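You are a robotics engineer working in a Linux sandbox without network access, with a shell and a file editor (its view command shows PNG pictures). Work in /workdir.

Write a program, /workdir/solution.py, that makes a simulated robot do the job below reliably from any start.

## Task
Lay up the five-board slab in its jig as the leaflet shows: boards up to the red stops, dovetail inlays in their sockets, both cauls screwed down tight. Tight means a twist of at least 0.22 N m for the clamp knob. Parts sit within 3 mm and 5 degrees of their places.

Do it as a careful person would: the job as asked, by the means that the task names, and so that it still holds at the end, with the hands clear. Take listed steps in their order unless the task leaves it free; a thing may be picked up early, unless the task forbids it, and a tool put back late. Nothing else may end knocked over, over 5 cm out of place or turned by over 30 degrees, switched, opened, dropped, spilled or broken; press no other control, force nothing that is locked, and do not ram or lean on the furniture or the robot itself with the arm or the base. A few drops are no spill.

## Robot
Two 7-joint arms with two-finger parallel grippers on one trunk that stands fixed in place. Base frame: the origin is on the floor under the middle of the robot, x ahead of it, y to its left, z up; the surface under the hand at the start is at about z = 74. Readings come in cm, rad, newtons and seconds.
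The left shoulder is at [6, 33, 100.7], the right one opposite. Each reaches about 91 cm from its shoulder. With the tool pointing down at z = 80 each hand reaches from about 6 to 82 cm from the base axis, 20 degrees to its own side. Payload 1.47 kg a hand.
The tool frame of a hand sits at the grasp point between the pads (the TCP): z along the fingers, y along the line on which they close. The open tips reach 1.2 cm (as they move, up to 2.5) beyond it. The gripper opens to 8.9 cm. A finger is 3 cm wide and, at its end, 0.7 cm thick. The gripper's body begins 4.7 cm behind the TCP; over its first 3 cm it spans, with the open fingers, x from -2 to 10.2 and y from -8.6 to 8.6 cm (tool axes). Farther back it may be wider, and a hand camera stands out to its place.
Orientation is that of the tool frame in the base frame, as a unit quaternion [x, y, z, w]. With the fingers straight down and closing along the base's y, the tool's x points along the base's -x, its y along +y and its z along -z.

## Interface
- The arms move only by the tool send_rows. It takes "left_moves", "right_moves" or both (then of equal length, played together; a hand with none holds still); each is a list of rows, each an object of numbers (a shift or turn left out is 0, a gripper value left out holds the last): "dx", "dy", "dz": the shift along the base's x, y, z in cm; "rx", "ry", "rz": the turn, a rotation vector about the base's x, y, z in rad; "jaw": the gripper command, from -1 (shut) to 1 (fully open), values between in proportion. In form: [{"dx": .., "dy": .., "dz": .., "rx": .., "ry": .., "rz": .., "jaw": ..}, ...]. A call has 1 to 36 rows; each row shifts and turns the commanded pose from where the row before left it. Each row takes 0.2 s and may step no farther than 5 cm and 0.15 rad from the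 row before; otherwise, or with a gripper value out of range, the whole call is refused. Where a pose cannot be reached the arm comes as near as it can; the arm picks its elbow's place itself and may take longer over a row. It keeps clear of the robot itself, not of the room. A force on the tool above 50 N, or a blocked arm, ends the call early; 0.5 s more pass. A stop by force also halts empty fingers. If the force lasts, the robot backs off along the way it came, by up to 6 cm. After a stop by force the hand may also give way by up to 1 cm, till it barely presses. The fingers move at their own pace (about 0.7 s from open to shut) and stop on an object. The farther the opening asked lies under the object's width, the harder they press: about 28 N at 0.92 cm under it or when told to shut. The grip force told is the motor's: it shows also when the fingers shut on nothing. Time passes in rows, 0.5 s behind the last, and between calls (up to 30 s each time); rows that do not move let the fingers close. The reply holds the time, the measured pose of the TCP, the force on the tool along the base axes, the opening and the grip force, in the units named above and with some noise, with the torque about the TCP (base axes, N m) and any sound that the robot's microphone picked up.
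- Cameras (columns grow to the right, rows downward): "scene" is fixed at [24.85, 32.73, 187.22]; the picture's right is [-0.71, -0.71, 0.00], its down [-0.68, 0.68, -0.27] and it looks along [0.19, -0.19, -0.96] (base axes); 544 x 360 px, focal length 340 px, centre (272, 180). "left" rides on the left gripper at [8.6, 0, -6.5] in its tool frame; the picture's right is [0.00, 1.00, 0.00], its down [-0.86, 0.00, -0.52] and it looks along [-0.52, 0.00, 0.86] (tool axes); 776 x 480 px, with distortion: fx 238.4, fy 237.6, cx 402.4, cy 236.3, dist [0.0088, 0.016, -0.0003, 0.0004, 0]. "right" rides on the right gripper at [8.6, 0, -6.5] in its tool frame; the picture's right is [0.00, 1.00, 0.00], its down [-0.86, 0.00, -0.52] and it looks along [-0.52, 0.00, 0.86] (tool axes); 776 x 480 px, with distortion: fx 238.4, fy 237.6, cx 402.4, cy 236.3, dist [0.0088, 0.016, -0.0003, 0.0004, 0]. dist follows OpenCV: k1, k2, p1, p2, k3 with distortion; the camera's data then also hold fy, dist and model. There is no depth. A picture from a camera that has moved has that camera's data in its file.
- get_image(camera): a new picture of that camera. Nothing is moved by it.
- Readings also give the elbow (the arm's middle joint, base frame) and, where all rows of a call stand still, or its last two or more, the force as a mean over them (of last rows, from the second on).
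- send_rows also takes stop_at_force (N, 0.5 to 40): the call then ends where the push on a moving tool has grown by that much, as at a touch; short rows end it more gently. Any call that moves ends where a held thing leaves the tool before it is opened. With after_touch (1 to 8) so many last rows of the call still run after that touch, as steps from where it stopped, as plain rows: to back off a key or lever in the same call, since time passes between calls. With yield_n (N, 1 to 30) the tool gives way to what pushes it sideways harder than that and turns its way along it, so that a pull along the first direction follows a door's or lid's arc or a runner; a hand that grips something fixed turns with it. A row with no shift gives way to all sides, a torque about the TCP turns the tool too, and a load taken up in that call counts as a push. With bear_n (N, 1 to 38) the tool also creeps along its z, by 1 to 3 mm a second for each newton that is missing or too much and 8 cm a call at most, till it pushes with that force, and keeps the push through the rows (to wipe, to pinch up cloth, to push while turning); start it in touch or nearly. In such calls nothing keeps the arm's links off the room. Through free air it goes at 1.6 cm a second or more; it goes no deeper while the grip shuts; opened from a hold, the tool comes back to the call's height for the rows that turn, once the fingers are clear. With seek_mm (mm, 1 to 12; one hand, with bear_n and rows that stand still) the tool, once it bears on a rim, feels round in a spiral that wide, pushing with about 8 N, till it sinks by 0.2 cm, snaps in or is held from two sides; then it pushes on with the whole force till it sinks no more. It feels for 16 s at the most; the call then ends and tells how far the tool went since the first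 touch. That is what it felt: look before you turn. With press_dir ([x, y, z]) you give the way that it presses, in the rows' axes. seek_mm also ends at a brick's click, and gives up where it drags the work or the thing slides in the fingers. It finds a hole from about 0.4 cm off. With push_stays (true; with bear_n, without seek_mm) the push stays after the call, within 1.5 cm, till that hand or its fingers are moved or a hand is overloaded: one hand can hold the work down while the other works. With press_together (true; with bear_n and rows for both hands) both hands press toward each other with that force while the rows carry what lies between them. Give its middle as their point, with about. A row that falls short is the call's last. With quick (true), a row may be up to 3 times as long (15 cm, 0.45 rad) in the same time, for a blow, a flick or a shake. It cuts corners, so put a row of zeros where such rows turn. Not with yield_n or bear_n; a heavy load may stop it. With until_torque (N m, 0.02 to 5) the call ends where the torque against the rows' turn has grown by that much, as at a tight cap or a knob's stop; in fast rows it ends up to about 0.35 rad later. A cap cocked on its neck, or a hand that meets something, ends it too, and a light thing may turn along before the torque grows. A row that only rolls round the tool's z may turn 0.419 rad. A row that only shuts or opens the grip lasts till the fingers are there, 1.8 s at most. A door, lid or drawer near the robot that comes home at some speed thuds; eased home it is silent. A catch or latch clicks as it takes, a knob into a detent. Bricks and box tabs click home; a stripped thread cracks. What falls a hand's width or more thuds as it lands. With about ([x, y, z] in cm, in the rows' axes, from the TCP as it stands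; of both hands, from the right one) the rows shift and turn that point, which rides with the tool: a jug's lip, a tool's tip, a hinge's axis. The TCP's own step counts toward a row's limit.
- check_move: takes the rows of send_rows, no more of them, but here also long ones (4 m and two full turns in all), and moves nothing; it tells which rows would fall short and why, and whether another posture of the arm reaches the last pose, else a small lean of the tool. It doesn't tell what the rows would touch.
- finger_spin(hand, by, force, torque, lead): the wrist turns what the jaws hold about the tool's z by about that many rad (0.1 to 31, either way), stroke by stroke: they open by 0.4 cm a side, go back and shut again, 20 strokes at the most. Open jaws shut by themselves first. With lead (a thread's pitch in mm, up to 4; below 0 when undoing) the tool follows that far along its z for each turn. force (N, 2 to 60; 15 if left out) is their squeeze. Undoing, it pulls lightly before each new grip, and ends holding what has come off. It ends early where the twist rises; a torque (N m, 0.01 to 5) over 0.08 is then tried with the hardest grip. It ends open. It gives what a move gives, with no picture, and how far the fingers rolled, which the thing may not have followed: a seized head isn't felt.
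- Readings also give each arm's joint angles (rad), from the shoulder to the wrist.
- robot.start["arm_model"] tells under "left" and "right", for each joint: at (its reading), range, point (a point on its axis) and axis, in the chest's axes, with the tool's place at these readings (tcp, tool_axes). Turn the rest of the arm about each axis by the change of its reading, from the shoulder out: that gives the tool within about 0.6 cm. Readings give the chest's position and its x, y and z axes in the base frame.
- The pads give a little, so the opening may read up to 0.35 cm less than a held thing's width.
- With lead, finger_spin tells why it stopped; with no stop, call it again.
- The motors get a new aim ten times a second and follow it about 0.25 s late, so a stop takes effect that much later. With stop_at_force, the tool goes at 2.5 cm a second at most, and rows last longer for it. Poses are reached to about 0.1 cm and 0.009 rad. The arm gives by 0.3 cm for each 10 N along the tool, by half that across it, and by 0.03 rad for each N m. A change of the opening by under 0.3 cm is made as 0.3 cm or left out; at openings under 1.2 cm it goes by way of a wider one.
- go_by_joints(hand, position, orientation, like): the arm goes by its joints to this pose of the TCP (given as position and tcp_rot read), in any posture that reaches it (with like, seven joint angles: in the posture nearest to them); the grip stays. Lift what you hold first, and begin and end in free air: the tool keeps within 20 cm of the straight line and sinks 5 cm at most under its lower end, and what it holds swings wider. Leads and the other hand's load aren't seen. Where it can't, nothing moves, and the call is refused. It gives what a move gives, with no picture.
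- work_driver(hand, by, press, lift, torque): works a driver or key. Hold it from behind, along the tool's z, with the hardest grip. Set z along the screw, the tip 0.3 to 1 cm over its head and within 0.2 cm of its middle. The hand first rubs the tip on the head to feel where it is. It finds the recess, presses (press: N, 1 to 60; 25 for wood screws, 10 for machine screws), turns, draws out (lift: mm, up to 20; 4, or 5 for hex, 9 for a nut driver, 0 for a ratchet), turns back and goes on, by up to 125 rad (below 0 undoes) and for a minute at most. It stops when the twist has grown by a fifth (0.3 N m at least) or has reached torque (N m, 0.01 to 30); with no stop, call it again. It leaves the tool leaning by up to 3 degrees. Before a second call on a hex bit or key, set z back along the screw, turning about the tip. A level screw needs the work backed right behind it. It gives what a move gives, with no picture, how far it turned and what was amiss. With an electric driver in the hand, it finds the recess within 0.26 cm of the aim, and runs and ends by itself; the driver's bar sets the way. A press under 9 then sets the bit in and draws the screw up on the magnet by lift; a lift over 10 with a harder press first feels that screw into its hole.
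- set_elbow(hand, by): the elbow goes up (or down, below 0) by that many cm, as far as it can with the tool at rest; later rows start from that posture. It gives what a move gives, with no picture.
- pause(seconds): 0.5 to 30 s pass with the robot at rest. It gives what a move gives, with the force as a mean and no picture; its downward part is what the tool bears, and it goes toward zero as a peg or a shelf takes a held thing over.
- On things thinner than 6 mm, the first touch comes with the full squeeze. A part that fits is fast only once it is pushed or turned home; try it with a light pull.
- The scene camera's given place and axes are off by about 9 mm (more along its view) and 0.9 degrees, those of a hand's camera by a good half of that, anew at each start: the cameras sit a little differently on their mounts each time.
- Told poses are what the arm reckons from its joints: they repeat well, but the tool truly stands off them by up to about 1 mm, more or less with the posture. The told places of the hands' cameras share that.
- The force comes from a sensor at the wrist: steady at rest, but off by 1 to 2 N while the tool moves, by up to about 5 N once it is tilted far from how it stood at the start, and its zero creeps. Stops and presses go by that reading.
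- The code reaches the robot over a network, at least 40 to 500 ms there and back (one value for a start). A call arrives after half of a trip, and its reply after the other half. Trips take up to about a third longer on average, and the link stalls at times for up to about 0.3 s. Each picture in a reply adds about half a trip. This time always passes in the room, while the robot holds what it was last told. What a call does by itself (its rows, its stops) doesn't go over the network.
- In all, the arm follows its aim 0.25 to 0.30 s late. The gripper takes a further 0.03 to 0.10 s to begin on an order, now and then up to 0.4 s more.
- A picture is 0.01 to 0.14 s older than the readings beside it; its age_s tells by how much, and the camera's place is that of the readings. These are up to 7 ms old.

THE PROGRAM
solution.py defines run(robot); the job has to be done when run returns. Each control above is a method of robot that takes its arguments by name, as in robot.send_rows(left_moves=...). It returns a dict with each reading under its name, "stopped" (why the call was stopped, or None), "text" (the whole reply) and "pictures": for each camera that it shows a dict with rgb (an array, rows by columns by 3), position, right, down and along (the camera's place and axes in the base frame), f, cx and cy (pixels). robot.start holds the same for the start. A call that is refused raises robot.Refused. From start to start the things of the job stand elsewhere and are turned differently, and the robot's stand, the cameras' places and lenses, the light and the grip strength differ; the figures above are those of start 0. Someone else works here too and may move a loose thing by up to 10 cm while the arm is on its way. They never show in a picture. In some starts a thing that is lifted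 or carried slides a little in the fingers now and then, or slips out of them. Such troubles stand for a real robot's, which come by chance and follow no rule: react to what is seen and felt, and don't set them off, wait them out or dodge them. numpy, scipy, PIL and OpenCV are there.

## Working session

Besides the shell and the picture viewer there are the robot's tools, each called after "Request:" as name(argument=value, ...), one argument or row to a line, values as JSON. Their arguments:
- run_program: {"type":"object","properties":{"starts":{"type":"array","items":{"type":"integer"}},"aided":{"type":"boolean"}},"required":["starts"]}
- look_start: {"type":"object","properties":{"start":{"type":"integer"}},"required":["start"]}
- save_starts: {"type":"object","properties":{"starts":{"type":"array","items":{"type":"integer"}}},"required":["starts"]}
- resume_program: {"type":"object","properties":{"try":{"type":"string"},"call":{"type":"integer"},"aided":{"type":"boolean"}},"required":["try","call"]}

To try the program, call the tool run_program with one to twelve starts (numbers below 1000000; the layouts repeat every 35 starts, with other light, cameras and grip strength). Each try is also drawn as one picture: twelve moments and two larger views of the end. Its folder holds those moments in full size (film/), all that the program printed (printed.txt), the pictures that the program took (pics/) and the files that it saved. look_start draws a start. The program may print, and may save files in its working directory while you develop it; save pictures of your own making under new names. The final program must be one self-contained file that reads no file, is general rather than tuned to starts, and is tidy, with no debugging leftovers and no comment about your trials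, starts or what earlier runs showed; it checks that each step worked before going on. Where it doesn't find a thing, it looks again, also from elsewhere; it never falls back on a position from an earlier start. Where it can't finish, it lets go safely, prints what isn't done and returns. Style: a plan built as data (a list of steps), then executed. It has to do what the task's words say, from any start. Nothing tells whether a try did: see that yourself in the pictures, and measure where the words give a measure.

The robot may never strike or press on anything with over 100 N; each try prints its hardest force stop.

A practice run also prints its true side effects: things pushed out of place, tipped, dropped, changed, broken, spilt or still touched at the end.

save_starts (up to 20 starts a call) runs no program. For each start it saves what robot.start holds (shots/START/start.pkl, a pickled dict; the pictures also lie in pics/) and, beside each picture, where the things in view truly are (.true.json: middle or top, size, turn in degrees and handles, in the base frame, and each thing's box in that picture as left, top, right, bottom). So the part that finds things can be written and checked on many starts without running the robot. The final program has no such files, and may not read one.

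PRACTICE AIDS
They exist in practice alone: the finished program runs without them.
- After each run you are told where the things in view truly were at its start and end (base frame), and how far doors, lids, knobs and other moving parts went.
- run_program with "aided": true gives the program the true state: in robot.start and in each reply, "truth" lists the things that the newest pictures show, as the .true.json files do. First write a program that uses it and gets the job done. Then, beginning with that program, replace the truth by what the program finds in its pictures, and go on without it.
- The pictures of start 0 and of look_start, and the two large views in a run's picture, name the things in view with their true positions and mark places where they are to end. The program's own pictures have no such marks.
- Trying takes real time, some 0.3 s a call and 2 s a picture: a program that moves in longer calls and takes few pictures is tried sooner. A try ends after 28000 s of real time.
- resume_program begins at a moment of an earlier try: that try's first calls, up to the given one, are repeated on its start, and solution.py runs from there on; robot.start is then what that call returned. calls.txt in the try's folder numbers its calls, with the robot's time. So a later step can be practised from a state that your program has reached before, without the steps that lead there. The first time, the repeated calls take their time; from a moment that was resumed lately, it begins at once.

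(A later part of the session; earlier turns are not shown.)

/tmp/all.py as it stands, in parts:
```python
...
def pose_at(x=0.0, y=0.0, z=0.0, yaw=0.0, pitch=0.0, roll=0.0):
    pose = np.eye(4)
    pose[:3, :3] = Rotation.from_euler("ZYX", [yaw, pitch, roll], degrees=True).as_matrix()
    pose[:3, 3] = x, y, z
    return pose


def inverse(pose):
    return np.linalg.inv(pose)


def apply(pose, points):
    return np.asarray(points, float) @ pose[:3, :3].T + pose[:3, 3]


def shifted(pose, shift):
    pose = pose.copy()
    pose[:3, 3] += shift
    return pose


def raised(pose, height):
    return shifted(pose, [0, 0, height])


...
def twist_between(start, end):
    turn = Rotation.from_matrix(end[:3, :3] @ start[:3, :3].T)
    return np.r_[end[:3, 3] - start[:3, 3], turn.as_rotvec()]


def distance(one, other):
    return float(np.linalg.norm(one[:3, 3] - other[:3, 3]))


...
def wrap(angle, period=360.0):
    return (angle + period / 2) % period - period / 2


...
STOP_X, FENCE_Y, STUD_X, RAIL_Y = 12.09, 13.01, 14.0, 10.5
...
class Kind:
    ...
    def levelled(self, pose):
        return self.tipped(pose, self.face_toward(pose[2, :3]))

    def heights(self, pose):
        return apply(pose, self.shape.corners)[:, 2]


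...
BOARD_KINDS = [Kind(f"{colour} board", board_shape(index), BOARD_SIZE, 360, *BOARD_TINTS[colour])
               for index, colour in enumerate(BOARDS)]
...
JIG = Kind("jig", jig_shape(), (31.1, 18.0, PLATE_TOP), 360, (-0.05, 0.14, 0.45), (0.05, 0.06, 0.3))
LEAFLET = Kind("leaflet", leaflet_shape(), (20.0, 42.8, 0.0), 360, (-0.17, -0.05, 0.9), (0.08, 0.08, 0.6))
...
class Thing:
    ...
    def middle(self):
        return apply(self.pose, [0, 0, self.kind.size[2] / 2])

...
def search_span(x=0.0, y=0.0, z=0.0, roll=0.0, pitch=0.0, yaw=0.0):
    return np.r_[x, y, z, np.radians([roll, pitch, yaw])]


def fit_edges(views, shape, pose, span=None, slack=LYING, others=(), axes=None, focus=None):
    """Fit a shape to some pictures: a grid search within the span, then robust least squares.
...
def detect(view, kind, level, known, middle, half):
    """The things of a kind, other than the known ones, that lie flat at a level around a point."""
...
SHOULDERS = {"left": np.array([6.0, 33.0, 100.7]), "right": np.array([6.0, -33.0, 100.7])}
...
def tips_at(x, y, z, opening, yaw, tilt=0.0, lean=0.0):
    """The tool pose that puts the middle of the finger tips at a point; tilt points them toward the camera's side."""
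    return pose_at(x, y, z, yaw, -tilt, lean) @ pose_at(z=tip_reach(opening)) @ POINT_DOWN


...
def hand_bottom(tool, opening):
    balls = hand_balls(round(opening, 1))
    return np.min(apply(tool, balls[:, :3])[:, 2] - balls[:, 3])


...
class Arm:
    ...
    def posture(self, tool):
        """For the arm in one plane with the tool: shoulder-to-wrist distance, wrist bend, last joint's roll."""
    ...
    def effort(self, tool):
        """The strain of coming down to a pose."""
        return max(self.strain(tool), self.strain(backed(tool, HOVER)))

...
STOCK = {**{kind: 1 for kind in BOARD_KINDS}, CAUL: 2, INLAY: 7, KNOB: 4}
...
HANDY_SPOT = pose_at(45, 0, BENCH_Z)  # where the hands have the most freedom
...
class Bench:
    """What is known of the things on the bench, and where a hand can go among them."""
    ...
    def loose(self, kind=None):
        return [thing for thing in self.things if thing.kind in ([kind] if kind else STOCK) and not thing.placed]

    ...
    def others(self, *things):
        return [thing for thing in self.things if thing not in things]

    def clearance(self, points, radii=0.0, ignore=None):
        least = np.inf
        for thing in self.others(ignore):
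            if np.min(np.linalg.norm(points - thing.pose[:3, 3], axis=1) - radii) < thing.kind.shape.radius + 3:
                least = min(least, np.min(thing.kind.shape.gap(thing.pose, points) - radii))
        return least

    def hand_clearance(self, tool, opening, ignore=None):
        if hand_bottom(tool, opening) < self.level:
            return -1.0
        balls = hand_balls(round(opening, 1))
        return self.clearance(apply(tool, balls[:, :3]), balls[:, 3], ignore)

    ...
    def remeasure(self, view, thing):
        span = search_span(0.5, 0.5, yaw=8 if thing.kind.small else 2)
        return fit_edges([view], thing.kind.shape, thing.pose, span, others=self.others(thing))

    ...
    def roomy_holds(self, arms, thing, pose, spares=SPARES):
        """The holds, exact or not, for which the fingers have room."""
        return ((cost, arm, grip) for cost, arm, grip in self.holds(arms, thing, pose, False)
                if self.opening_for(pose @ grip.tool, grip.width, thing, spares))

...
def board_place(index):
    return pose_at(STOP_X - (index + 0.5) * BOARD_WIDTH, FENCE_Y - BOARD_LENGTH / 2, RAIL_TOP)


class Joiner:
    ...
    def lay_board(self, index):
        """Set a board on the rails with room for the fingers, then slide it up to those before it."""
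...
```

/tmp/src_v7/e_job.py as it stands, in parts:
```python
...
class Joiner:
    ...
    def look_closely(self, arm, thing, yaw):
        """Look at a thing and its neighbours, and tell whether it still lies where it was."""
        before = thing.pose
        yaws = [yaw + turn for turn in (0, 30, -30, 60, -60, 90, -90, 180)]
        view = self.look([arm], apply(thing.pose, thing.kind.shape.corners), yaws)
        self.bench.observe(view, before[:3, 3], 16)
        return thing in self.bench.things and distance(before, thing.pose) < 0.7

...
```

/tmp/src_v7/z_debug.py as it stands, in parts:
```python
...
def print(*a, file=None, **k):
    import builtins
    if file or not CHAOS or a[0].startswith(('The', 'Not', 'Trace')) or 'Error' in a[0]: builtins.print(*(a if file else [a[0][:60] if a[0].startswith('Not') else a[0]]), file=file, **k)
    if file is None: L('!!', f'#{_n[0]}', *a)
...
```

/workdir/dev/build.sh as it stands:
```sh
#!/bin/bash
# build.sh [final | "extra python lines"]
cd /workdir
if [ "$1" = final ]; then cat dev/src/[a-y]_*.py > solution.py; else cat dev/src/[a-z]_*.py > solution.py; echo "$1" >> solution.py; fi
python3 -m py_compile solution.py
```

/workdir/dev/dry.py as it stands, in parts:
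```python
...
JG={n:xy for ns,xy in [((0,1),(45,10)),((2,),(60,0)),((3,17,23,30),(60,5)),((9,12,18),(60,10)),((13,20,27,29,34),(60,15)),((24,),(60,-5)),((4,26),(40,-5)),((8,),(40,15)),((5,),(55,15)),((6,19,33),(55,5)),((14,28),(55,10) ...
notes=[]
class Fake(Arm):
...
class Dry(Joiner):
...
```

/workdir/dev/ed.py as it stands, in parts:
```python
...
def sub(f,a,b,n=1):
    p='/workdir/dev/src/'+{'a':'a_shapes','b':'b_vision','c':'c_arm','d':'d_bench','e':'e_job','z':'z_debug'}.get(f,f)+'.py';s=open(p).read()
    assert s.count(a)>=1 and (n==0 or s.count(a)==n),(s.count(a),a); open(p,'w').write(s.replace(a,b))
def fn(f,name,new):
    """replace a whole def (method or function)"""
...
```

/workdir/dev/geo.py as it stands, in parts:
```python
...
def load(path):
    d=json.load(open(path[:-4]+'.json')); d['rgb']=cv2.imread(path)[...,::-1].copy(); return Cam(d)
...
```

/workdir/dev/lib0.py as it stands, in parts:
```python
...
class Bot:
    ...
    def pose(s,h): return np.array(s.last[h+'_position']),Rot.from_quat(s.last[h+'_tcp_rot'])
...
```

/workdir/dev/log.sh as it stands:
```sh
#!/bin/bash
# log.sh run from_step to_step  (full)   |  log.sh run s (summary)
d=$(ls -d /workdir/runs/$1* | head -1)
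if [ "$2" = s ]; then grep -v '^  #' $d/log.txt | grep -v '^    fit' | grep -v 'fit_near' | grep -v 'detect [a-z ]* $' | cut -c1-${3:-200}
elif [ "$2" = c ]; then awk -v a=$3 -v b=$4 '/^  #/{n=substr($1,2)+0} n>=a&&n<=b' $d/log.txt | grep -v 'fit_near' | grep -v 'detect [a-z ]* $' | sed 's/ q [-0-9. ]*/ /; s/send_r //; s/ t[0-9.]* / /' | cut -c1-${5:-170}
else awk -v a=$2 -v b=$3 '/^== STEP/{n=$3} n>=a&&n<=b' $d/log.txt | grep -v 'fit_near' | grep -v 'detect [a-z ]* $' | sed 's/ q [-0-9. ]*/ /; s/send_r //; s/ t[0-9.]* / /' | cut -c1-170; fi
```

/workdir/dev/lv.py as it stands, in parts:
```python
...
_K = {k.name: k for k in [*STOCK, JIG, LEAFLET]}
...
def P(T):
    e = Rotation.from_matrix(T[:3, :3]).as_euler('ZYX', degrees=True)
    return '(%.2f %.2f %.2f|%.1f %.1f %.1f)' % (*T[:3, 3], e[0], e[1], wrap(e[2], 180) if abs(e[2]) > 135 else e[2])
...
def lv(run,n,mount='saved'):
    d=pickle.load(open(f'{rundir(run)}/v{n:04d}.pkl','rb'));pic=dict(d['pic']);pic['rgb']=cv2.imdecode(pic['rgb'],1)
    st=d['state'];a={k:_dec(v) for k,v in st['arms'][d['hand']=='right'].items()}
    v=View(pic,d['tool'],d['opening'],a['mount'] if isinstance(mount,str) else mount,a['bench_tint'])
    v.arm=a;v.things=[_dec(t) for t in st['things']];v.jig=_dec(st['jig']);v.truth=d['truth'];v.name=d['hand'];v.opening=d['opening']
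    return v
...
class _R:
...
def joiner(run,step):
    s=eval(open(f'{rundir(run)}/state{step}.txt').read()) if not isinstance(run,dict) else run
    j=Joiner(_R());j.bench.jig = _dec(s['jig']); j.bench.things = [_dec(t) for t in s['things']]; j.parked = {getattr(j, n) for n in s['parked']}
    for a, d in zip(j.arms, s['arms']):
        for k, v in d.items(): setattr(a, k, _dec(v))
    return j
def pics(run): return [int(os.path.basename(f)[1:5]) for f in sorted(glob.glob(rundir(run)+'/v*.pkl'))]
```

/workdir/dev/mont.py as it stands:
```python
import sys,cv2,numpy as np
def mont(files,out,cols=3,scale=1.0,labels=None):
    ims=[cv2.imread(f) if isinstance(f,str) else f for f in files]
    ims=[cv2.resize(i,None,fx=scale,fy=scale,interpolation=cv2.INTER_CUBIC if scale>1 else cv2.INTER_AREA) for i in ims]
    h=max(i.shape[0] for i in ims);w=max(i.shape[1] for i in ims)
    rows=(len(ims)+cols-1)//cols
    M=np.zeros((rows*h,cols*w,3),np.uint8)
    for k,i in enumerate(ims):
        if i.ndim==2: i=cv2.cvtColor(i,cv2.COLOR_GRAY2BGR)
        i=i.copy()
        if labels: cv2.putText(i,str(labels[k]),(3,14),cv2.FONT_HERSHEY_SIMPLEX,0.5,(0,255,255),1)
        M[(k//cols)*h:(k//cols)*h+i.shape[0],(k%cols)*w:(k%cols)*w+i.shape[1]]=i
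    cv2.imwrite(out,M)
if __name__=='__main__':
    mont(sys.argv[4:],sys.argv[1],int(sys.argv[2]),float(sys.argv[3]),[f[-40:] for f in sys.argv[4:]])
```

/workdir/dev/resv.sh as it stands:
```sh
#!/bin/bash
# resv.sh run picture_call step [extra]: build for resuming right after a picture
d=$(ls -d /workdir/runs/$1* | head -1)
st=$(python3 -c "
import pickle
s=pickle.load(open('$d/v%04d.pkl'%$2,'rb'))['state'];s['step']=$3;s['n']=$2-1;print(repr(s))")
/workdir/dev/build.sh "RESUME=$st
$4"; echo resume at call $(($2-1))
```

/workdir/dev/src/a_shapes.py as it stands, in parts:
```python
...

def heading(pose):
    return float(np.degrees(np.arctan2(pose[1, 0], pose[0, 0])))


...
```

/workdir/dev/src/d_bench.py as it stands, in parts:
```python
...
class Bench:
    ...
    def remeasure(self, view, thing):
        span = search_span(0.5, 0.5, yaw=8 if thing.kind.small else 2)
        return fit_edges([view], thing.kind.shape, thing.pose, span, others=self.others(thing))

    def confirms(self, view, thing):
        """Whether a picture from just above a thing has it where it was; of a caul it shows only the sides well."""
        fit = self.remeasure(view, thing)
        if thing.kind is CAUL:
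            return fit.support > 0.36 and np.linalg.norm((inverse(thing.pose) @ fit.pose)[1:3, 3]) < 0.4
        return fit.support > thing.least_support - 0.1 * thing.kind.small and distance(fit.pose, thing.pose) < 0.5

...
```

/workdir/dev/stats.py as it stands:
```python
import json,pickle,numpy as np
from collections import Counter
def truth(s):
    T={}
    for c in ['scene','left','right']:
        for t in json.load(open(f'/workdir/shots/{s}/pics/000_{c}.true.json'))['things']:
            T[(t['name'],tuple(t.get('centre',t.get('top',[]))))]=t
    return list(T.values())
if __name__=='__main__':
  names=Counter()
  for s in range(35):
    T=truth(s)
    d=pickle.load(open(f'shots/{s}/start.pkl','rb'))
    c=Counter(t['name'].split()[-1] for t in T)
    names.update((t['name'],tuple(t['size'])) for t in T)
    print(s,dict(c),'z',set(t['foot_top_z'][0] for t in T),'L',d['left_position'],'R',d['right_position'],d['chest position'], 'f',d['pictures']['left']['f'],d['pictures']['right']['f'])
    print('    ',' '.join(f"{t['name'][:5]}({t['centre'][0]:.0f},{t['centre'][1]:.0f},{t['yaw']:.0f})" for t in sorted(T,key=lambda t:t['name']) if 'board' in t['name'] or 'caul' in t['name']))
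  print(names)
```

```bash
cd /workdir && cat > /tmp/a.py <<'E'
exec(open('/workdir/dev/lv.py').read())
j=joiner('026_start142',7); a=j.left
for tilt in (0,20,30,38,45,52,58,65,72):
    r=[x for x in np.arange(60,110,.25) if np.isfinite(a.effort(tips_at(x,33,76+1.5*np.sin(np.radians(tilt)),0,0,tilt)))]
    x=r[-1] if r else 90
    T=tips_at(x,33,76+1.5*np.sin(np.radians(tilt)),0,0,tilt)
    print(tilt,r and (r[0]-6,r[-1]-6), np.round(a.posture(T),1), round(hand_bottom(T,0),1))
E
OMP_NUM_THREADS=1 python3 /tmp/a.py; cat dev/dry.py; cat /tmp/kmap.py 2>/dev/null | head -40; python3 - <<'E'
import pickle
s=pickle.load(open('/workdir/shots/0/start.pkl','rb'))
for j in s['arm_model']['left']['joints'] if 'joints' in s['arm_model']['left'] else s['arm_model']['left']: print(j)
E
```

```text
0 (np.float64(54.0), np.float64(71.0)) [63.4 68.3  0. ] 75.9
20 (np.float64(59.5), np.float64(80.25)) [63.9 46.6 -0. ] 76.0
30 (np.float64(74.0), np.float64(83.75)) [63.8 33.6 -0. ] 76.0
38 (np.float64(76.75), np.float64(86.25)) [64. 24. -0.] 76.1
45 (np.float64(78.5), np.float64(87.75)) [64.  14.6 -0. ] 76.1
52 (np.float64(79.5), np.float64(88.5)) [63.8  3.9 -0. ] 76.1
58 (np.float64(84.25), np.float64(89.0)) [63.9 -4.  -0. ] 76.1
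65 (np.float64(88.0), np.float64(88.75)) [ 63.8 -14.5  -0. ] 76.0
72 [] [ 60.1 -36.6  -0. ] 75.0
# plan-level dry run on all layouts: no vision, kinematic moves only.  dry.py seed move_prob [layouts]
exec(open('/workdir/dev/lv.py').read())
JG={n:xy for ns,xy in [((0,1),(45,10)),((2,),(60,0)),((3,17,23,30),(60,5)),((9,12,18),(60,10)),((13,20,27,29,34),(60,15)),((24,),(60,-5)),((4,26),(40,-5)),((8,),(40,15)),((5,),(55,15)),((6,19,33),(55,5)),((14,28),(55,10)),((10,11,15,22,25),(55,0)),((7,),(50,10)),((16,),(50,5)),((21,31,32),(50,0))] for n in ns};rng=np.random.default_rng(int(sys.argv[1]));MOVE=float(sys.argv[2])
notes=[]
class Fake(Arm):
    def __init__(s,link,name):
        s._t=None;s._o=8.88;Arm.__init__(s,link,name);s._t=s.aim
    @property
    def tool(s): return Arm.tool.fget(s) if s._t is None else s._t.copy()
    opening=property(lambda s:s._o); contortion=0
    def reading(s,w):
        if w=='joint angles': return [0]*6+[s.side*np.radians(s.posture(s.tool)[2])]
        return Arm.reading(s,w)
    def follow(s,poses,**o):
        for p in poses:
            e=apply(p,[(0,0,0),(0,0,-TOOL_LENGTH)])[:,:2]
            if np.linalg.norm(e-s.shoulder[:2]*[1,-1],axis=1).min()<20 or e[:,0].min()<12: notes.append('crowd');break
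            if s.posture(p)[0]<12: notes.append('near%.0f'%s.posture(p)[0]);break
        if o.get('stop_at_force')==6 and len(poses)>25: notes.append('narrow')
        s._t=s.aim=poses[-1]
    def send(s,*a,**k): pass
    def jaws(s,o): s._o=min(o,8.88)
    def picture(s): return None
    def feel(s,t,n,pace=0.3): s.follow([t]); return n in (3,4,6)
class Dry(Joiner):
    def free_knobs(s): notes.append('[');Joiner.free_knobs(s);notes.append(']')
    def inspect_slab(s): s.look_at_slab()
    def look_closely(s,arm,thing,yaw):
        s.look([arm], apply(thing.pose, thing.kind.shape.corners), [yaw + turn for turn in (0, 30, -30, 60, -60, 90, -90, 180)])
        if not getattr(thing,'moved',0) and rng.random()<MOVE:
            thing.moved=1
            for _ in range(50):
                a=rng.uniform(0,6.3);p=twisted(thing.pose,np.r_[rng.uniform(3,9)*np.array([np.cos(a),np.sin(a)]),0,0,0,rng.uniform(-.1,.1)])
                pts=apply(p,thing.kind.shape.points)
                if s.bench.clearance(pts[pts[:,2]>s.bench.level+.5]*[1,1,0]+[0,0,s.bench.level+.6],ignore=thing)>0.5 and apply(inverse(s.bench.jig),pts)[:,0].min()>-21:
                    thing.pose=p;s.last=f'{thing.kind.name} {P(p)}';return False
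        thing.moved=1
        return True
    def pick(s,arm,thing,grip):
        t=thing.pose@grip.tool;arm.jaws(s.bench.opening_for(t,grip.width,thing,(*SPARES,.6)));s.go(arm,backed(t,HOVER));arm._o=grip.width
        arm.load,arm.load_pose=thing,inverse(grip.tool);s.bench.things.remove(thing);arm.follow([raised(t,HOVER)])
    def inspect_load(s,arm): pass
    def find_lost(s):
        s.bench.things+=s.bench.lost;s.bench.lost=[]
    def measure_boards(s,boards):
        p=s.area(-10,12,-13,14,SLAB_TOP);s.look(s.nearest_arms(p.mean(axis=0)),p);return np.zeros((len(boards),2))
    def set_aside(s,arm,t): notes.append('r'+arm.load.kind.name[0]);return Joiner.set_aside(s,arm,t)
    def drag_nearer(s,t): r=Joiner.drag_nearer(s,t);notes.extend(['drag']*r);return r
    def slide_clear(s,t): r=Joiner.slide_clear(s,t);notes.extend(['slide']*r);return r
    def put(s,arm,goal):
        arm.follow([goal@inverse(arm.load_pose)]);t=s.release(arm);t.pose=goal;t.placed=True;return t
    def set_inlay(s,joint,y):
        arm,goal=s.fetch(INLAY,s.bench.jig@pose_at(STOP_X-(joint+1)*BOARD_WIDTH,y,SLAB_TOP-1));s.take_aim(arm,raised(goal,3.6));s.put(arm,goal)
    def aim_at_studs(s,arm,goal): s.take_aim(arm,raised(goal,s.bench.level+STUD_TOP+1.8-goal[2,3]));return goal
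    def work_in(s,arm,rim,*a): arm.follow([rim@inverse(arm.load_pose)])
    def leave_at(s,arm,goal): s.put(arm,goal)
    def turn_knob(s,knob,most,rate,q):
        arm,grip,stroke=s.bench.stroke_for(s.nearest_arms(knob.pose[:3,3]),knob);s.go(arm,raised(knob.pose@grip.tool,HOVER));arm.jaws(4.5)
        if most>100 and (stroke<180 or slant(grip.tool)<179): notes.append(f'k{180-slant(grip.tool):.0f}/{stroke}')
        knob.pose[2,3]=s.bench.level+CAUL_TOP;return True
for n in map(int,sys.argv[3:]) if sys.argv[3:] else range(35):
    j=Dry(_R(n));j.arms=[Fake(j.link,k) for k in SHOULDERS];j.left,j.right=j.arms;b=j.bench;j.last=''
    g=JG[n];b.jig=pose_at(g[0]+.5+rng.normal(0,.1),g[1]+rng.normal(0,.1),74.03,rng.normal(0,.2))
    b.things=[Thing(JIG,b.jig),Thing(LEAFLET,b.jig@pose_at(rng.uniform(24,28),rng.uniform(-5,12),0,rng.uniform(-3,3)))]
    for t in truth(n):
        K=next(k for k in STOCK if k.name.split()[0] in t['name']);b.things.append(Thing(K,pose_at(*t['centre'][:2],74.03,t['yaw']+90)))
    while any(b.things[1].kind.shape.gap(b.things[1].pose,apply(raised(t.pose,.1),t.kind.shape.points)).min()<1 for t in b.things[2:]): b.things[1].pose=b.jig@pose_at(rng.uniform(24,29),rng.uniform(-12,14),0,rng.uniform(-3,3))
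    while b.missing(KNOB):
        p=b.jig@pose_at(rng.uniform(-18,26),rng.uniform(-52,-16),0,rng.uniform(0,45))
        if os.environ.get('NEAR'): p=b.jig@pose_at(rng.uniform(-20,23),rng.uniform(-22,16),0,rng.uniform(0,45))
        if b.clearance(Thing(KNOB,p).middle[None])>(2.2 if os.environ.get('NEAR') else 4.5): b.things.append(Thing(KNOB,p))
    notes.clear();t0=time.time();res='ok'
    for step in make_plan()[4:]:
        try: getattr(j,step.skill)(*step.arguments)
        except Trouble as e: res=f'FAIL {step.what}: {e}; last moved {j.last}; knobs {[P(inverse(b.jig)@k.pose) for k in b.loose(KNOB)]} leaflet {P(inverse(b.jig)@b.things[1].pose)} jig {b.jig[:2,3]}';pickle.dump(dict(jig=('A',b.jig.tolist()),parked=[],arms=[{},{}],things=[('T',dict(kind=('K',t.kind.name),pose=('A',t.pose.tolist()),placed=('V',t.placed))) for t in b.things]),open(f'/tmp/fail_{sys.argv[1]}_{n}.pkl','wb'));break
    print(n,res,' '.join(notes),'%.0fs'%(time.time()-t0),flush=True)
import sys;sys.argv=['x','0','0']
src=open('/workdir/dev/dry.py').read();exec(src[:src.index('for n in map(int')])
def setup(g,kx,ky,yaw):
    j=Dry(_R(0));j.arms=[Fake(j.link,k) for k in SHOULDERS];j.left,j.right=j.arms;b=j.bench;j.last=''
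    b.jig=pose_at(g[0]+.5,g[1],74.03);b.things=[Thing(JIG,b.jig),Thing(LEAFLET,b.jig@pose_at(26,0))]
    b.things+=[Thing(k,b.jig@board_place(i),True) for i,k in enumerate(BOARD_KINDS)]
    b.things+=[Thing(INLAY,b.jig@pose_at(STOP_X-(i+1)*BOARD_WIDTH,y,SLAB_TOP-1),True) for i,s in enumerate(JOINTS) for y in s]
    k=Thing(KNOB,b.jig@pose_at(kx,ky,0,yaw));b.things.append(k);return j,b,k
for g in ((55,5),(60,5),(60,15)):
    print(g)
    for kx in (17.4,19,21):
        row=''
        for ky in (-14,-12,-10.5,-9,-6,-3,0,3,6,9,10.5,12,14):
            c=''
            for yaw in (0,22):
                j,b,k=setup(g,kx,ky,yaw);goals=[b.jig@pose_at(0,0,STUD_TOP+HOVER,t) for t in range(0,360,45)]
                c+='.' if b.when_clamped().transfer(j.arms,k,k.pose,goals) else 'r' if b.relay(j.arms,k,goals) else 's' if b.slide_for(j.arms,k) else 'X'
            row+=c+' '
        print('  ',kx,row,flush=True)
at
range
point
axis
slides
tcp
tool_axes
```

```bash
cd /workdir && cat > /tmp/e.py <<'E'
exec(open('/workdir/dev/ed.py').read())
fn('d','slide_for','''
    def slides(self, arms, thing):
        """The shifts, the best first, that leave a part free for a grip, or at least nearer if it is out of reach."""
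        outline = apply(thing.pose, thing.kind.shape.points)
        outline = outline[outline[:, 2] > thing.middle[2] - 0.5]
        least, slides = min(0, self.clearance(outline, ignore=thing)) - 0.15, []
        too_far = not self.holds(arms, thing, thing.pose, False)
        for way, direction in product((1.5, 3, 5, 8, 12), range(0, 360, 45 if thing.kind.small else 90)):
            shift = way * pose_at(yaw=heading(thing.pose) + direction)[:3, 0]
            on_bench = apply(inverse(self.jig), thing.middle + shift)[0] > -STUD_X or shift[0] > -0.3
            gaps = (self.clearance(outline + share * shift, ignore=thing) for share in (0.25, 0.5, 0.75, 1))
            if on_bench and all(gap > least for gap in gaps):
                holds = islice(self.roomy_holds(arms, thing, shifted(thing.pose, shift), (2.0,)), 1)
                slides += [(cost + way / 4, shift) for cost, _, _ in holds]
                gain = distance(thing.pose, HANDY_SPOT) - distance(shifted(thing.pose, shift), HANDY_SPOT)
                slides += [(100 - gain, shift)] if too_far and gain > 0.6 * way else []
        return [shift for _, shift in sorted(slides, key=lambda slide: slide[0])]

    def slide_for(self, arms, thing):
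        """The (arm, tool, shift) for sliding a part with the finger tips pressed on it, or None.

        A long part is pressed ahead of its middle to go lengthwise, and as near its middle as can be to go crosswise.
        """
        kind, shifts = thing.kind, self.slides(arms, thing)
        frame = pose_at(*thing.middle, heading(thing.pose) + 90 * np.argmax(kind.size[:2]))
        top = np.ptp(kind.heights(kind.levelled(thing.pose))) / 2
        for aside, shift in product((0,) if kind.small else (0, 5, -5, 11, -11), shifts):
            lengthwise = 0 if kind.small else round(shift @ frame[:3, 0] / np.linalg.norm(shift))
            leads = lengthwise * np.array([8, 11, 4, 0]) if lengthwise else [aside]
            for tilt, lead, arm, yaw in product((0, 20, 38, 45, 52), leads, arms, range(0, 360, 45)):
                press = frame @ tips_at(lead, 0, top + 1.5 * np.sin(np.radians(tilt)), 0, yaw, tilt)
                tools = [shifted(press, share * shift) for share in (0, 0.3, 0.6, 1)]
                if all(np.isfinite(arm.effort(tool)) and self.hand_clearance(tool, 0, thing) > 0 for tool in tools):
                    return arm, press, shift
        return None
''')
fn('b','measure','''
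def fit_either_way(view, kind, pose, span, others):
    """The fit of a thing that lies flat; a board is also tried end for end, as only its sockets tell its ends apart."""
    fits = [fit_edges([view], kind.shape, pose, span, others=others)]
    if kind in BOARD_KINDS:
        fits.append(fit_edges([view], kind.shape, fits[0].pose @ pose_at(yaw=180), span, others=others))
    return max(fits, key=lambda fit: fit.support)


def measure(view, kind, rough, others=()):
    """The best fit of a thing that lies flat near a rough pose, whichever way round it is."""
    if kind.small:
        turns, span = np.arange(0, kind.period, 22.5), search_span(0.9, 0.9, yaw=12)
    else:
        turns, span = np.arange(0, kind.period, 180), search_span(1.0, 1.0, yaw=3.5)
    fits = [fit_either_way(view, kind, rough @ pose_at(yaw=turn), span, others) for turn in turns]
    return max(fits, key=lambda fit: fit.support)
''')
sub('d','return fit_edges([view], thing.kind.shape, thing.pose, span, others=self.others(thing))','return fit_either_way(view, thing.kind, thing.pose, span, self.others(thing))')
sub('d','and distance(fit.pose, thing.pose) < 0.5','and is_near(fit.pose, thing.pose, 0.5)')
sub('e','and distance(before, thing.pose) < 0.7','and is_near(before, thing.pose, 0.7)')
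sub('a','''def heading(pose):''','''def is_near(one, other, way):
    """Whether two poses lie within so far of each other, and about the same way round."""
    return distance(one, other) < way and np.linalg.norm(twist_between(one, other)[3:]) < 0.5


def heading(pose):''')
E
python3 /tmp/e.py && sed -n 420,644p dev/src/e_job.py
```

```text
            arm.follow(arm.route([raised(arm.aim, tool[2, 3] - probe - arm.aim[2, 3])], 0.2))
            if not arm.load.kind.small:
                self.inspect_load(arm)
            entered = sunk() > 0.55 * probe
            if entered and depth > probe:
                arm.feel(raised(arm.aim, probe - depth - 0.9), 7, 0.2)
            if entered and sunk() > depth - 0.4:
                return
            arm.move(raised(arm.aim, tool[2, 3] + 0.6 + entered - arm.aim[2, 3]), pace=0.5)
            if entered or trial % 4 == 3:
                self.inspect_load(arm)
        raise Trouble(f"the {arm.load.kind.name} catches and does not go in")

    def leave_at(self, arm, goal):
        """Let go of the load in its place, and see that it lies there."""
        thing = self.release(arm)
        fit = fit_edges([arm.picture()], thing.kind.shape, goal, search_span(0.6, 0.6), others=self.bench.others(thing))
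        if fit.support < 0.45 or distance(fit.pose, goal) > (0.3 if thing.kind.small else 0.6):
            self.miss(thing, f"the {thing.kind.name} is not seen in its place")
        thing.pose, thing.placed = goal, True

    def set_inlay(self, joint, y):
        bench = self.bench
        socket = pose_at(STOP_X - (joint + 1) * BOARD_WIDTH, y + FENCE_Y - BOARD_LENGTH / 2, SLAB_TOP - SOCKET_DEPTH)
        if bench.in_place(INLAY, bench.jig @ socket):
            return
        arm, goal = self.fetch(INLAY, bench.jig @ socket)
        view, load = self.take_aim(arm, raised(goal, SOCKET_DEPTH + 2.6))
        guesses = []
        for index in (joint, joint + 1):
            board, place = self.laid_boards()[index], bench.jig @ board_place(index)
            fit = fit_edges([view], board.kind.shape, place, search_span(0.4, 0.4, yaw=1),
                            others=[*bench.others(board), load], focus=goal[:3, 3])
            if fit.support < 0.4:
                raise Trouble("the socket is not clear in the picture")
            guesses.append(fit.pose @ inverse(place) @ goal)
        goal = twisted(guesses[0], twist_between(*guesses) / 2)
        self.work_in(arm, raised(goal, SOCKET_DEPTH), [(0, 0, 0)], 0.4, SOCKET_DEPTH)
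        self.leave_at(arm, goal)

    # ---- cauls and knobs

    def free_knobs(self):
        """Move into the open each knob that could not be taken straight from where it lies once the clamps are on."""
        bench = self.bench
        goals = [bench.jig @ pose_at(0, 0, STUD_TOP + HOVER, turn) for turn in range(0, 360, 45)]
        self.survey([KNOB])
        for _ in range(4):
            for knob in bench.loose(KNOB):
                later = bench.when_clamped()
                if knob not in bench.things or later.transfer(self.arms, knob, knob.pose, goals):
                    continue
                if not self.regrip(knob, goals) and not any(later.roomy_holds(self.arms, knob, knob.pose)):
                    self.slide_clear(knob)
                self.find_lost()

    def aim_at_studs(self, arm, goal):
        """Bring the load over the studs, and return its goal as this arm has it; the load may hide most of the jig."""
        bench = self.bench
        view, load = self.take_aim(arm, raised(goal, bench.level + STUD_TOP + 1.8 - goal[2, 3]))
        fit = fit_edges([view], JIG.shape, arm.jig, search_span(0.3, 0.3, yaw=0.5), others=[*bench.things[1:], load],
                        focus=goal[:3, 3] if load.kind.small else None)
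        jig = fit.pose if fit.support > 0.4 and fit.seen > 0.06 else arm.jig
        return jig @ inverse(bench.jig) @ goal

    def fit_caul(self, y):
        place = self.bench.jig @ pose_at(0, y, SLAB_TOP)
        if self.bench.in_place(CAUL, place):
            return
        arm, goal = self.fetch(CAUL, place)
        goal = self.aim_at_studs(arm, goal)
        depth = STUD_TOP - SLAB_TOP
        self.work_in(arm, raised(goal, depth), [(-STUD_X, 0, 0), (STUD_X, 0, 0)], 0.7, depth)
        self.leave_at(arm, goal)

    def start_knob(self, x, y):
        """Set a knob on its stud and run it down till it stands just over the caul."""
        bench = self.bench
        knob = bench.in_place(KNOB, bench.jig @ pose_at(x, y, CAUL_TOP), THREAD_TOP + 0.2 - CAUL_TOP)
        if not knob:
            arm, goal = self.fetch(KNOB, bench.jig @ pose_at(x, y, STUD_TOP))
            self.work_in(arm, self.aim_at_studs(arm, goal), [(0, 0, 0)], LEAD_IN, LEAD_IN)
            knob = self.release(arm, 1.2)
            knob.pose, knob.placed = pose_at(*knob.pose[:2, 3], bench.level + THREAD_TOP, heading(knob.pose)), True
        turns = (knob.pose[2, 3] - bench.level - CAUL_TOP - 0.15) / THREAD_PITCH
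        if turns > 0.2:
            self.turn_knob(knob, 45 * round(8 * turns), 0.4, SNUG)
        return knob

    def turn_knob(self, knob, most, rate, torque):
        """Turn a knob clockwise, stroke by stroke, by an angle or till it holds a torque; tell whether it does."""
        arm, grip, stroke = self.bench.stroke_for(self.nearest_arms(knob.pose[:3, 3]), knob)
        self.go(arm, raised(knob.pose @ grip.tool, HOVER))
        arm.jaws(KNOB_WIDTH + 1.2)
        tight = False
        while most > 0 and not tight:
            start, centre, angle = knob.pose @ grip.tool, knob.pose[:3, 3], min(stroke, most)
            arm.move(start, pace=1.5)
            idle = arm.twist(centre)
            arm.jaws(0)
            if abs(arm.opening - KNOB_WIDTH) > 0.35:
                self.miss(knob, "the knob is not on its stud")
            if arm.turn(-angle, centre, rate, until_torque=0.75 * torque):
                for _ in range(12):
                    arm.turn(-0.7, centre, rate)
                    tight = arm.twist(centre) - idle > torque
                    if tight:
                        break
                angle = (heading(start) - heading(arm.tool) + 10) % 360 - 10
            arm.jaws(KNOB_WIDTH + 1.2)
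            most -= max(angle, 5)
            sunk = min(THREAD_PITCH * angle / 360, centre[2] - self.bench.level - CAUL_TOP)
            knob.pose = knob.pose @ pose_at(z=-sunk, yaw=-wrap(angle, 45))
            if most > 0 and not tight:
                arm.turn(angle, centre, 0.4)
        arm.move(raised(arm.aim, HOVER), pace=2)
        return tight

    def tighten(self, y):
        """Tighten a caul's two knobs by turns, since one alone would lever the caul off the slab."""
        knobs = [self.start_knob(x, y) for x in (-STUD_X, STUD_X)]
        torques, stage = (SNUG, SNUG, TIGHT, TIGHT, TIGHT), 0
        for count, knob in enumerate(knobs * 16):
            share = 1.0 if count < 18 else 0.75  # a weak grip slips short of the full margin
            stage = stage + 1 if self.turn_knob(knob, 90, 0.07, share * torques[stage]) else 0
            if stage == len(torques):
                return
        raise Trouble("the knobs do not get tight")

    def inspect_slab(self):
        """See that the clamping has left every part in its place."""
        bench, view = self.bench, self.look_at_slab()
        for part in (thing for thing in bench.things if thing.placed):
            fit = fit_edges([view], part.kind.shape, part.pose, search_span(0.5, 0.5), others=bench.others(part))
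            if fit.seen > 0.4 and fit.support < 0.38:
                raise Trouble(f"the {part.kind.name} is not seen in its place")

    # ---- setbacks

    def recover(self):
        """After a failed attempt: put back what is held, get the hands clear, and find what has gone astray."""
        bench = self.bench
        for arm in self.arms if self.upset else ():
            if arm.load and not arm.holding:
                arm.load.pose = arm.tool @ arm.load_pose
                bench.lose(arm.load)
                arm.load = None
            if not arm.load:
                arm.jaws(arm.opening + 1.2)
            arm.withdraw(min(arm.tool[2, 3] + HOVER, bench.level + 18))
            if arm.load:
                bench.lose(self.set_aside(arm, arm.taken_at))
        self.upset = False
        self.find_lost()

    def give_up(self):
        """Leave nothing in the hands, and the hands clear of the work, as far as that can be done."""
        self.bench.lost = []
        for arm in sorted(self.arms, key=lambda arm: not arm.load):
            with suppress(Trouble):
                if arm.load and arm.holding:
                    arm.feel(raised(arm.aim, self.bench.level - arm.aim[2, 3]), 4, 0.5)
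            arm.load = None
            with suppress(Trouble):
                arm.jaws(arm.opening + 1.2)
                arm.withdraw(self.bench.level + 16)
                self.park(arm)

    def finish(self):
        for arm in self.arms:
            self.park(arm)


# ---------------------------------------------------------------- the plan


@dataclass
class Step:
    what: str
    skill: str
    arguments: tuple = ()
    attempts: int = 10


def make_plan():
    """The leaflet's steps in their order: boards, inlays, cauls, knobs."""
    sides = {"left": RAIL_Y, "right": -RAIL_Y}
    plan = [Step("find the jig", "find_fixtures")]
    plan += [Step(f"calibrate the {name} camera", "calibrate", (name,)) for name in SHOULDERS]
    plan += [Step("find the parts", "survey")]
    plan += [Step(f"lay the {colour} board", "lay_board", (index,)) for index, colour in enumerate(BOARDS)]
    plan += [Step("push the boards up to the stops", "square_boards", (0.1,))]
    plan += [Step(f"set inlay {number + 1} between {BOARDS[joint]} and {BOARDS[joint + 1]}", "set_inlay", (joint, y))
             for joint, sockets in enumerate(JOINTS) for number, y in enumerate(sockets)]
    plan += [Step("push the slab up to the stops", "square_boards", (0.25,))]
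    plan += [Step("move the knobs into the open", "free_knobs")]
    plan += [Step(f"fit the {side} caul", "fit_caul", (y,)) for side, y in sides.items()]
    for side, y in sides.items():
        plan += [Step(f"run down the {end} {side} knob", "start_knob", (x, y))
                 for end, x in (("far", STUD_X), ("near", -STUD_X))]
        plan += [Step(f"tighten the {side} knobs", "tighten", (y,))]
    return plan + [Step("check the slab", "inspect_slab", attempts=2), Step("clear the hands", "finish")]


def perform(joiner, step):
    """Try a step till it has worked, and tell whether it has."""
    for _ in range(step.attempts):
        try:
            joiner.recover()
            getattr(joiner, step.skill)(*step.arguments)
            return True
        except Trouble as trouble:
            print(f"{step.what}: {trouble}")
            joiner.upset = True
    return False


def run(robot):
    joiner, plan = Joiner(robot), make_plan()
    for number, step in enumerate(plan):
        if not perform(joiner, step):
            joiner.give_up()
            print("Not done: " + "; ".join(rest.what for rest in plan[number:]))
            return
    print("The slab is laid up and clamped.")
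```

```bash
cd /workdir && cat > /tmp/a.py <<'E'
exec(open('/workdir/dev/lv.py').read())
# flip robustness of remeasure and detect over all saved pictures with truth
import collections
bad=0;n=0;marg=[]
for R in sorted(glob.glob('/workdir/runs/026_*')):
    for p in pics(R):
        if not 36<p<215: continue
        v=lv(R,p); b=Bench(); b.jig=v.jig; b.things=v.things
        for t in b.loose():
            if t.kind not in BOARD_KINDS: continue
            tr=[x for x in v.truth or [] if t.kind.name.split()[0] in x['name']]
            if not tr or np.linalg.norm(tr[0]['centre'][:2]-t.pose[:2,3])>0.8: continue
            f=b.remeasure(v,t)
            if f.support>t.least_support and f.seen>0.7:
                n+=1
                g=fit_edges([v],t.kind.shape,f.pose@pose_at(yaw=180),search_span(.5,.5,yaw=2),others=b.others(t))
                marg.append(f.support-g.support)
                if abs(wrap(heading(f.pose)-tr[0]['yaw']-90))>20: bad+=1;print('BAD',R,p,t.kind.name,f.support,g.support)
print(n,bad,np.sort(marg)[:12])
v=lv('026_start164',40);print([(P(f.pose),f.support) for f in detect(v,_K['pink board'],v.jig[2,3],v.things,np.array([66,26,74.]),48)])
E
OMP_NUM_THREADS=1 python3 /tmp/a.py
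```

```text
455 0 [0.11 0.13 0.14 0.16 0.18 0.18 0.19 0.2  0.2  0.2  0.2  0.21]
[('(78.92 17.97 73.97|-166.9 0.1 0.0)', np.float64(0.9396358861923715))]
```

```bash
cd /workdir && cat > /tmp/far.py <<'E'
import sys;part=int(sys.argv[1]);sys.argv=['x','0','0']
src=open('/workdir/dev/dry.py').read();exec(src[:src.index('for n in map(int')])
def setup(n):
    j=Dry(_R(n));j.arms=[Fake(j.link,k) for k in SHOULDERS];j.left,j.right=j.arms;b=j.bench;j.last=''
    g=JG[n];b.jig=pose_at(g[0]+.5,g[1],74.03);b.things=[Thing(JIG,b.jig),Thing(LEAFLET,b.jig@pose_at(28,-2))]
    for t in truth(n):
        K=next(k for k in STOCK if k.name.split()[0] in t['name']);b.things.append(Thing(K,pose_at(*t['centre'][:2],74.03,t['yaw']+90)))
    return j,b
def far(t): return min(np.linalg.norm((t.middle-s)[:2]) for s in SHOULDERS.values())
cases=sorted([(-far(t),n,i,t.kind.name) for n in range(35) for i,t in enumerate(setup(n)[1].things) if i>1])
if part==0: print([(round(-d),n,k[:5]) for d,n,i,k in cases[:30]])
for d,n,i,k in [c for c in cases if 'board' in c[3]][:6][part::2]:
  for way,ang in ((5.5,44),(8,0),(10,40),(10,10)):
    j,b=setup(n);t=b.things[i];t.pose=shifted(t.pose,way*pose_at(yaw=ang)[:3,0])
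    if b.clearance(apply(raised(t.pose,.1),t.kind.shape.points),ignore=t)<0.3: continue
    idx=BOARD_KINDS.index(t.kind)
    for m in range(idx):
        o=b.loose(BOARD_KINDS[m])[0];o.pose=b.jig@board_place(m);o.placed=True
    notes.clear();t0=time.time();f=far(t)
    try: j.lay_board(idx);res='ok'
    except Trouble as e: res='FAIL '+str(e)+P(t.pose)
    print(n,k,way,ang,'%.1f'%f,res,' '.join(notes),'%.0fs'%(time.time()-t0),flush=True)
E
export OMP_NUM_THREADS=1; (timeout 550 python3 /tmp/far.py 0 > /tmp/f0.txt 2>&1 &  timeout 550 python3 /tmp/far.py 1 > /tmp/f1.txt 2>&1; wait); cat /tmp/f0.txt /tmp/f1.txt
```

```text
[(87, 18, 'inlay'), (86, 34, 'knob'), (85, 29, 'knob'), (85, 20, 'inlay'), (84, 27, 'inlay'), (82, 3, 'inlay'), (82, 13, 'inlay'), (82, 13, 'inlay'), (82, 34, 'inlay'), (81, 3, 'pink '), (81, 30, 'inlay'), (81, 31, 'inlay'), (81, 14, 'inlay'), (81, 34, 'pink '), (81, 9, 'inlay'), (80, 17, 'pink '), (80, 24, 'inlay'), (80, 15, 'knob'), (80, 24, 'inlay'), (80, 30, 'inlay'), (80, 3, 'inlay'), (80, 27, 'inlay'), (80, 2, 'pink '), (79, 23, 'inlay'), (79, 29, 'inlay'), (79, 12, 'pink '), (78, 25, 'inlay'), (78, 19, 'inlay'), (77, 28, 'inlay'), (77, 17, 'inlay')]
3 pink board 5.5 44 85.7 ok rp 0s
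3 pink board 8 0 89.2 ok slide 1s
3 pink board 10 40 89.8 ok slide 1s
3 pink board 10 10 91.3 ok slide 1s
17 pink board 5.5 44 84.9 ok slide rp 2s
17 pink board 8 0 88.4 ok slide drag rp 2s
17 pink board 10 40 89.0 ok slide slide drag 3s
17 pink board 10 10 90.5 ok slide slide slide drag rp 3s
12 pink board 5.5 44 83.2 ok drag rp 1s
12 pink board 8 0 86.4 ok slide rp 1s
12 pink board 10 40 87.4 ok slide drag rp 2s
12 pink board 10 10 88.5 ok slide drag rp 2s
34 pink board 5.5 44 85.5 ok slide drag 2s
34 pink board 8 0 88.6 ok slide drag rp 2s
34 pink board 10 40 89.7 FAIL no way to grip the pink board(92.56 56.63 74.03|-170.0 0.0 0.0)  2s
34 pink board 10 10 90.7 FAIL no way to grip the pink board(94.75 51.94 74.03|-170.0 0.0 0.0)  1s
2 pink board 5.5 44 84.0 ok slide rp 1s
2 pink board 8 0 87.5 ok slide drag 1s
2 pink board 10 40 88.0 ok slide drag rp 2s
2 pink board 10 10 89.5 ok slide drag rp 2s
16 pink board 10 40 84.6 ok slide drag 1s
```

```bash
cd /workdir && dev/build.sh "UNTIL=10" && awk 'length>120' dev/src/[a-y]_*.py
```

```text
(no output)
```

Request:
run_program(
  starts=[142,164],
  aided=true,
)

```text
start 142: the program ran to its end; ended at 457 s after 227 calls; force stops 0; side effects: none; picture: runs/027_start142/film.png
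truly, at the start (base frame, cm): grey slab board middle [60.2, 34.5, 75.0], turned -87.0 degrees; dovetail inlay middle [47.5, -38.5, 75.2], turned 142.0 degrees; dovetail inlay middle [43.5, -31.2, 75.2], turned 91.0 degrees; pink slab board middle [85.2, 41.5, 75.0], turned -70.0 degrees; dovetail inlay middle [65.2, -39.7, 75.2], turned -131.0 degrees; dovetail inlay middle [57.4, -38.2, 75.2], turned 82.0 degrees; cream slab board middle [43.4, 33.6, 75.0], turned -91.0 degrees; dovetail inlay middle [53.2, -31.1, 75.2], turned -82.0 degrees; red slab board middle [69.0, 28.0, 75.0], turned 93.0 degrees; dovetail inlay middle [73.1, -30.5, 75.2], turned 87.0 degrees; dovetail inlay middle [58.7, -31.3, 75.2], turned 167.0 degrees; brown slab board middle [53.1, 33.2, 75.0], turned -88.0 degrees; clamping caul middle [57.1, -19.2, 75.0], turned -83.0 degrees; clamping caul middle [60.5, -25.7, 75.0], turned -90.0 degrees; clamp knob middle [80.8, -51.6, 75.0], turned 73.0 degrees; clamp knob middle [62.1, -55.3, 75.0], turned 81.0 degrees
truly, at the end (base frame, cm): grey slab board middle [52.8, 0.0, 78.0], turned -90.0 degrees; dovetail inlay middle [47.5, -38.5, 75.2], turned 142.0 degrees; dovetail inlay middle [43.5, -31.2, 75.2], turned 91.0 degrees; pink slab board middle [57.2, 0.0, 78.0], turned -90.0 degrees; dovetail inlay middle [65.2, -39.7, 75.2], turned -131.0 degrees; dovetail inlay middle [57.4, -38.2, 75.2], turned 82.0 degrees; cream slab board middle [61.6, 0.0, 78.0], turned -90.0 degrees; dovetail inlay middle [53.2, -31.1, 75.2], turned -82.0 degrees; red slab board middle [66.0, 0.0, 78.0], turned -90.0 degrees; dovetail inlay middle [73.1, -30.5, 75.2], turned 87.0 degrees; dovetail inlay middle [58.7, -31.3, 75.2], turned 167.0 degrees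; brown slab board middle [70.4, 0.0, 78.0], turned -90.0 degrees; clamping caul middle [60.6, -20.0, 75.0], turned -83.0 degrees; clamping caul middle [60.5, -25.7, 75.0], turned -90.0 degrees; clamp knob middle [80.8, -51.6, 75.0], turned 73.0 degrees; clamp knob middle [62.1, -55.3, 75.0], turned 81.0 degrees

start 164: the program ran to its end; ended at 504 s after 219 calls; force stops 0; side effects: none; picture: runs/027_start164/film.png
truly, at the start (base frame, cm): grey slab board middle [59.9, 25.4, 75.0], turned -88.0 degrees; dovetail inlay middle [86.4, -36.1, 75.2], turned 42.0 degrees; dovetail inlay middle [66.6, -61.1, 75.2], turned 44.0 degrees; pink slab board middle [78.8, 17.9, 75.0], turned 103.0 degrees; dovetail inlay middle [54.1, -44.8, 75.2], turned 142.0 degrees; dovetail inlay middle [46.1, -32.9, 75.2], turned -46.0 degrees; cream slab board middle [44.5, 28.6, 75.0], turned -93.0 degrees; dovetail inlay middle [65.5, -37.4, 75.2], turned -121.0 degrees; red slab board middle [68.2, 26.5, 75.0], turned 91.0 degrees; dovetail inlay middle [79.5, -1.7, 75.2], turned -122.0 degrees; dovetail inlay middle [71.6, -51.0, 75.2], turned -35.0 degrees; brown slab board middle [52.4, 36.0, 75.0], turned -87.0 degrees; clamping caul middle [58.1, -24.1, 75.0], turned -91.0 degrees; clamping caul middle [70.6, -29.9, 75.0], turned -91.0 degrees; clamp knob middle [50.4, -57.4, 75.0], turned -74.0 degrees; clamp knob middle [69.5, -44.4, 75.0], turned 27.0 degrees
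truly, at the end (base frame, cm): grey slab board middle [52.8, -5.0, 78.0], turned -90.0 degrees; dovetail inlay middle [86.4, -36.1, 75.2], turned 42.0 degrees; dovetail inlay middle [66.6, -61.1, 75.2], turned 44.0 degrees; pink slab board middle [57.2, -5.0, 78.0], turned -90.0 degrees; dovetail inlay middle [54.1, -44.8, 75.2], turned 142.0 degrees; dovetail inlay middle [46.1, -32.9, 75.2], turned -46.0 degrees; cream slab board middle [61.6, -5.0, 78.0], turned -90.0 degrees; dovetail inlay middle [65.5, -37.4, 75.2], turned -121.0 degrees; red slab board middle [66.0, -5.0, 78.0], turned -90.0 degrees; dovetail inlay middle [79.5, -1.7, 75.2], turned -122.0 degrees; dovetail inlay middle [71.6, -51.0, 75.2], turned -35.0 degrees; brown slab board middle [70.4, -5.0, 78.0], turned -90.0 degrees; clamping caul middle [58.1, -24.1, 75.0], turned -91.0 degrees; clamping caul middle [70.6, -29.9, 75.0], turned -91.0 degrees; clamp knob middle [50.4, -57.4, 75.0], turned -74.0 degrees; clamp knob middle [69.5, -44.4, 75.0], turned 27.0 degrees
```

```bash
cd /workdir; dev/log.sh 027_start142 s 200 | grep -i -E 'pink|STEP [3-9] |!!|drag|slide|caul' | head -36; cat > /tmp/a.py <<'E'
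exec(open('/workdir/dev/lv.py').read())
for R in ('027_start142','026_start142'):
  last={}
  for n in pics(R)[:60]:
    v=lv(R,n)
    for t in v.truth or []:
        if 'caul' in t['name'] and t['yaw']==-83 or 'pink' in t['name']:
            if last.get(t['name'])!=t['centre']: print(R,n,t['name'],t['centre'],t['yaw'])
            last[t['name']]=t['centre']
E
OMP_NUM_THREADS=1 python3 /tmp/a.py
```

```text
== STEP 3 find the parts after call 35 cpu 4
 > detect pink board (84.99 41.64 74.04|20.0 0.0 -0.0)0.95
 > detect caul (60.54 -25.54 74.04|0.1 0.0 -0.0)0.94 (57.19 -19.01 74.04|7.5 0.0 -0.0)0.92
== STEP 4 lay the brown board after call 49 cpu 10
== STEP 5 lay the red board after call 78 cpu 11
== STEP 6 lay the cream board after call 106 cpu 12
== STEP 7 lay the pink board after call 134 cpu 14
 > relay pink board None
 > drag_nearer True
 > pick left pink board (79.04 39.37 73.96|20.1 -0.0 -0.0) grip (-0.00 2.79 2.94|-90.0 -20.0 0.0) exact True load (1.65 -0.00 3.68|-90.0 0.0 20.4)
 > release pink board in jig (-5.46 -0.47 2.87|0.2 -0.2 -0.1)
== STEP 8 lay the grey board after call 171 cpu 16
== STEP 9 push the boards up to the stops after call 199 cpu 17
027_start142 4 pink slab board [85.2, 41.5, 75.0] -70.0
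027_start142 4 clamping caul [57.1, -19.2, 75.0] -83.0
027_start142 146 pink slab board [79.1, 39.2, 75.0] -70.0
027_start142 155 pink slab board [79.0, 39.2, 79.4] -70.0
027_start142 158 pink slab board [55.0, -0.6, 81.2] -90.0
027_start142 171 pink slab board [57.2, -0.6, 78.0] -90.0
027_start142 227 pink slab board [57.2, 0.0, 78.0] -90.0
027_start142 227 clamping caul [60.6, -20.0, 75.0] -83.0
026_start142 4 pink slab board [85.2, 41.5, 75.0] -70.0
026_start142 4 clamping caul [57.1, -19.2, 75.0] -83.0
026_start142 145 pink slab board [89.1, 45.3, 75.0] -70.0
```

```bash
cd /workdir && dev/resv.sh 026_start142 145 7 "UNTIL=8"
```

```text
resume at call 144
```

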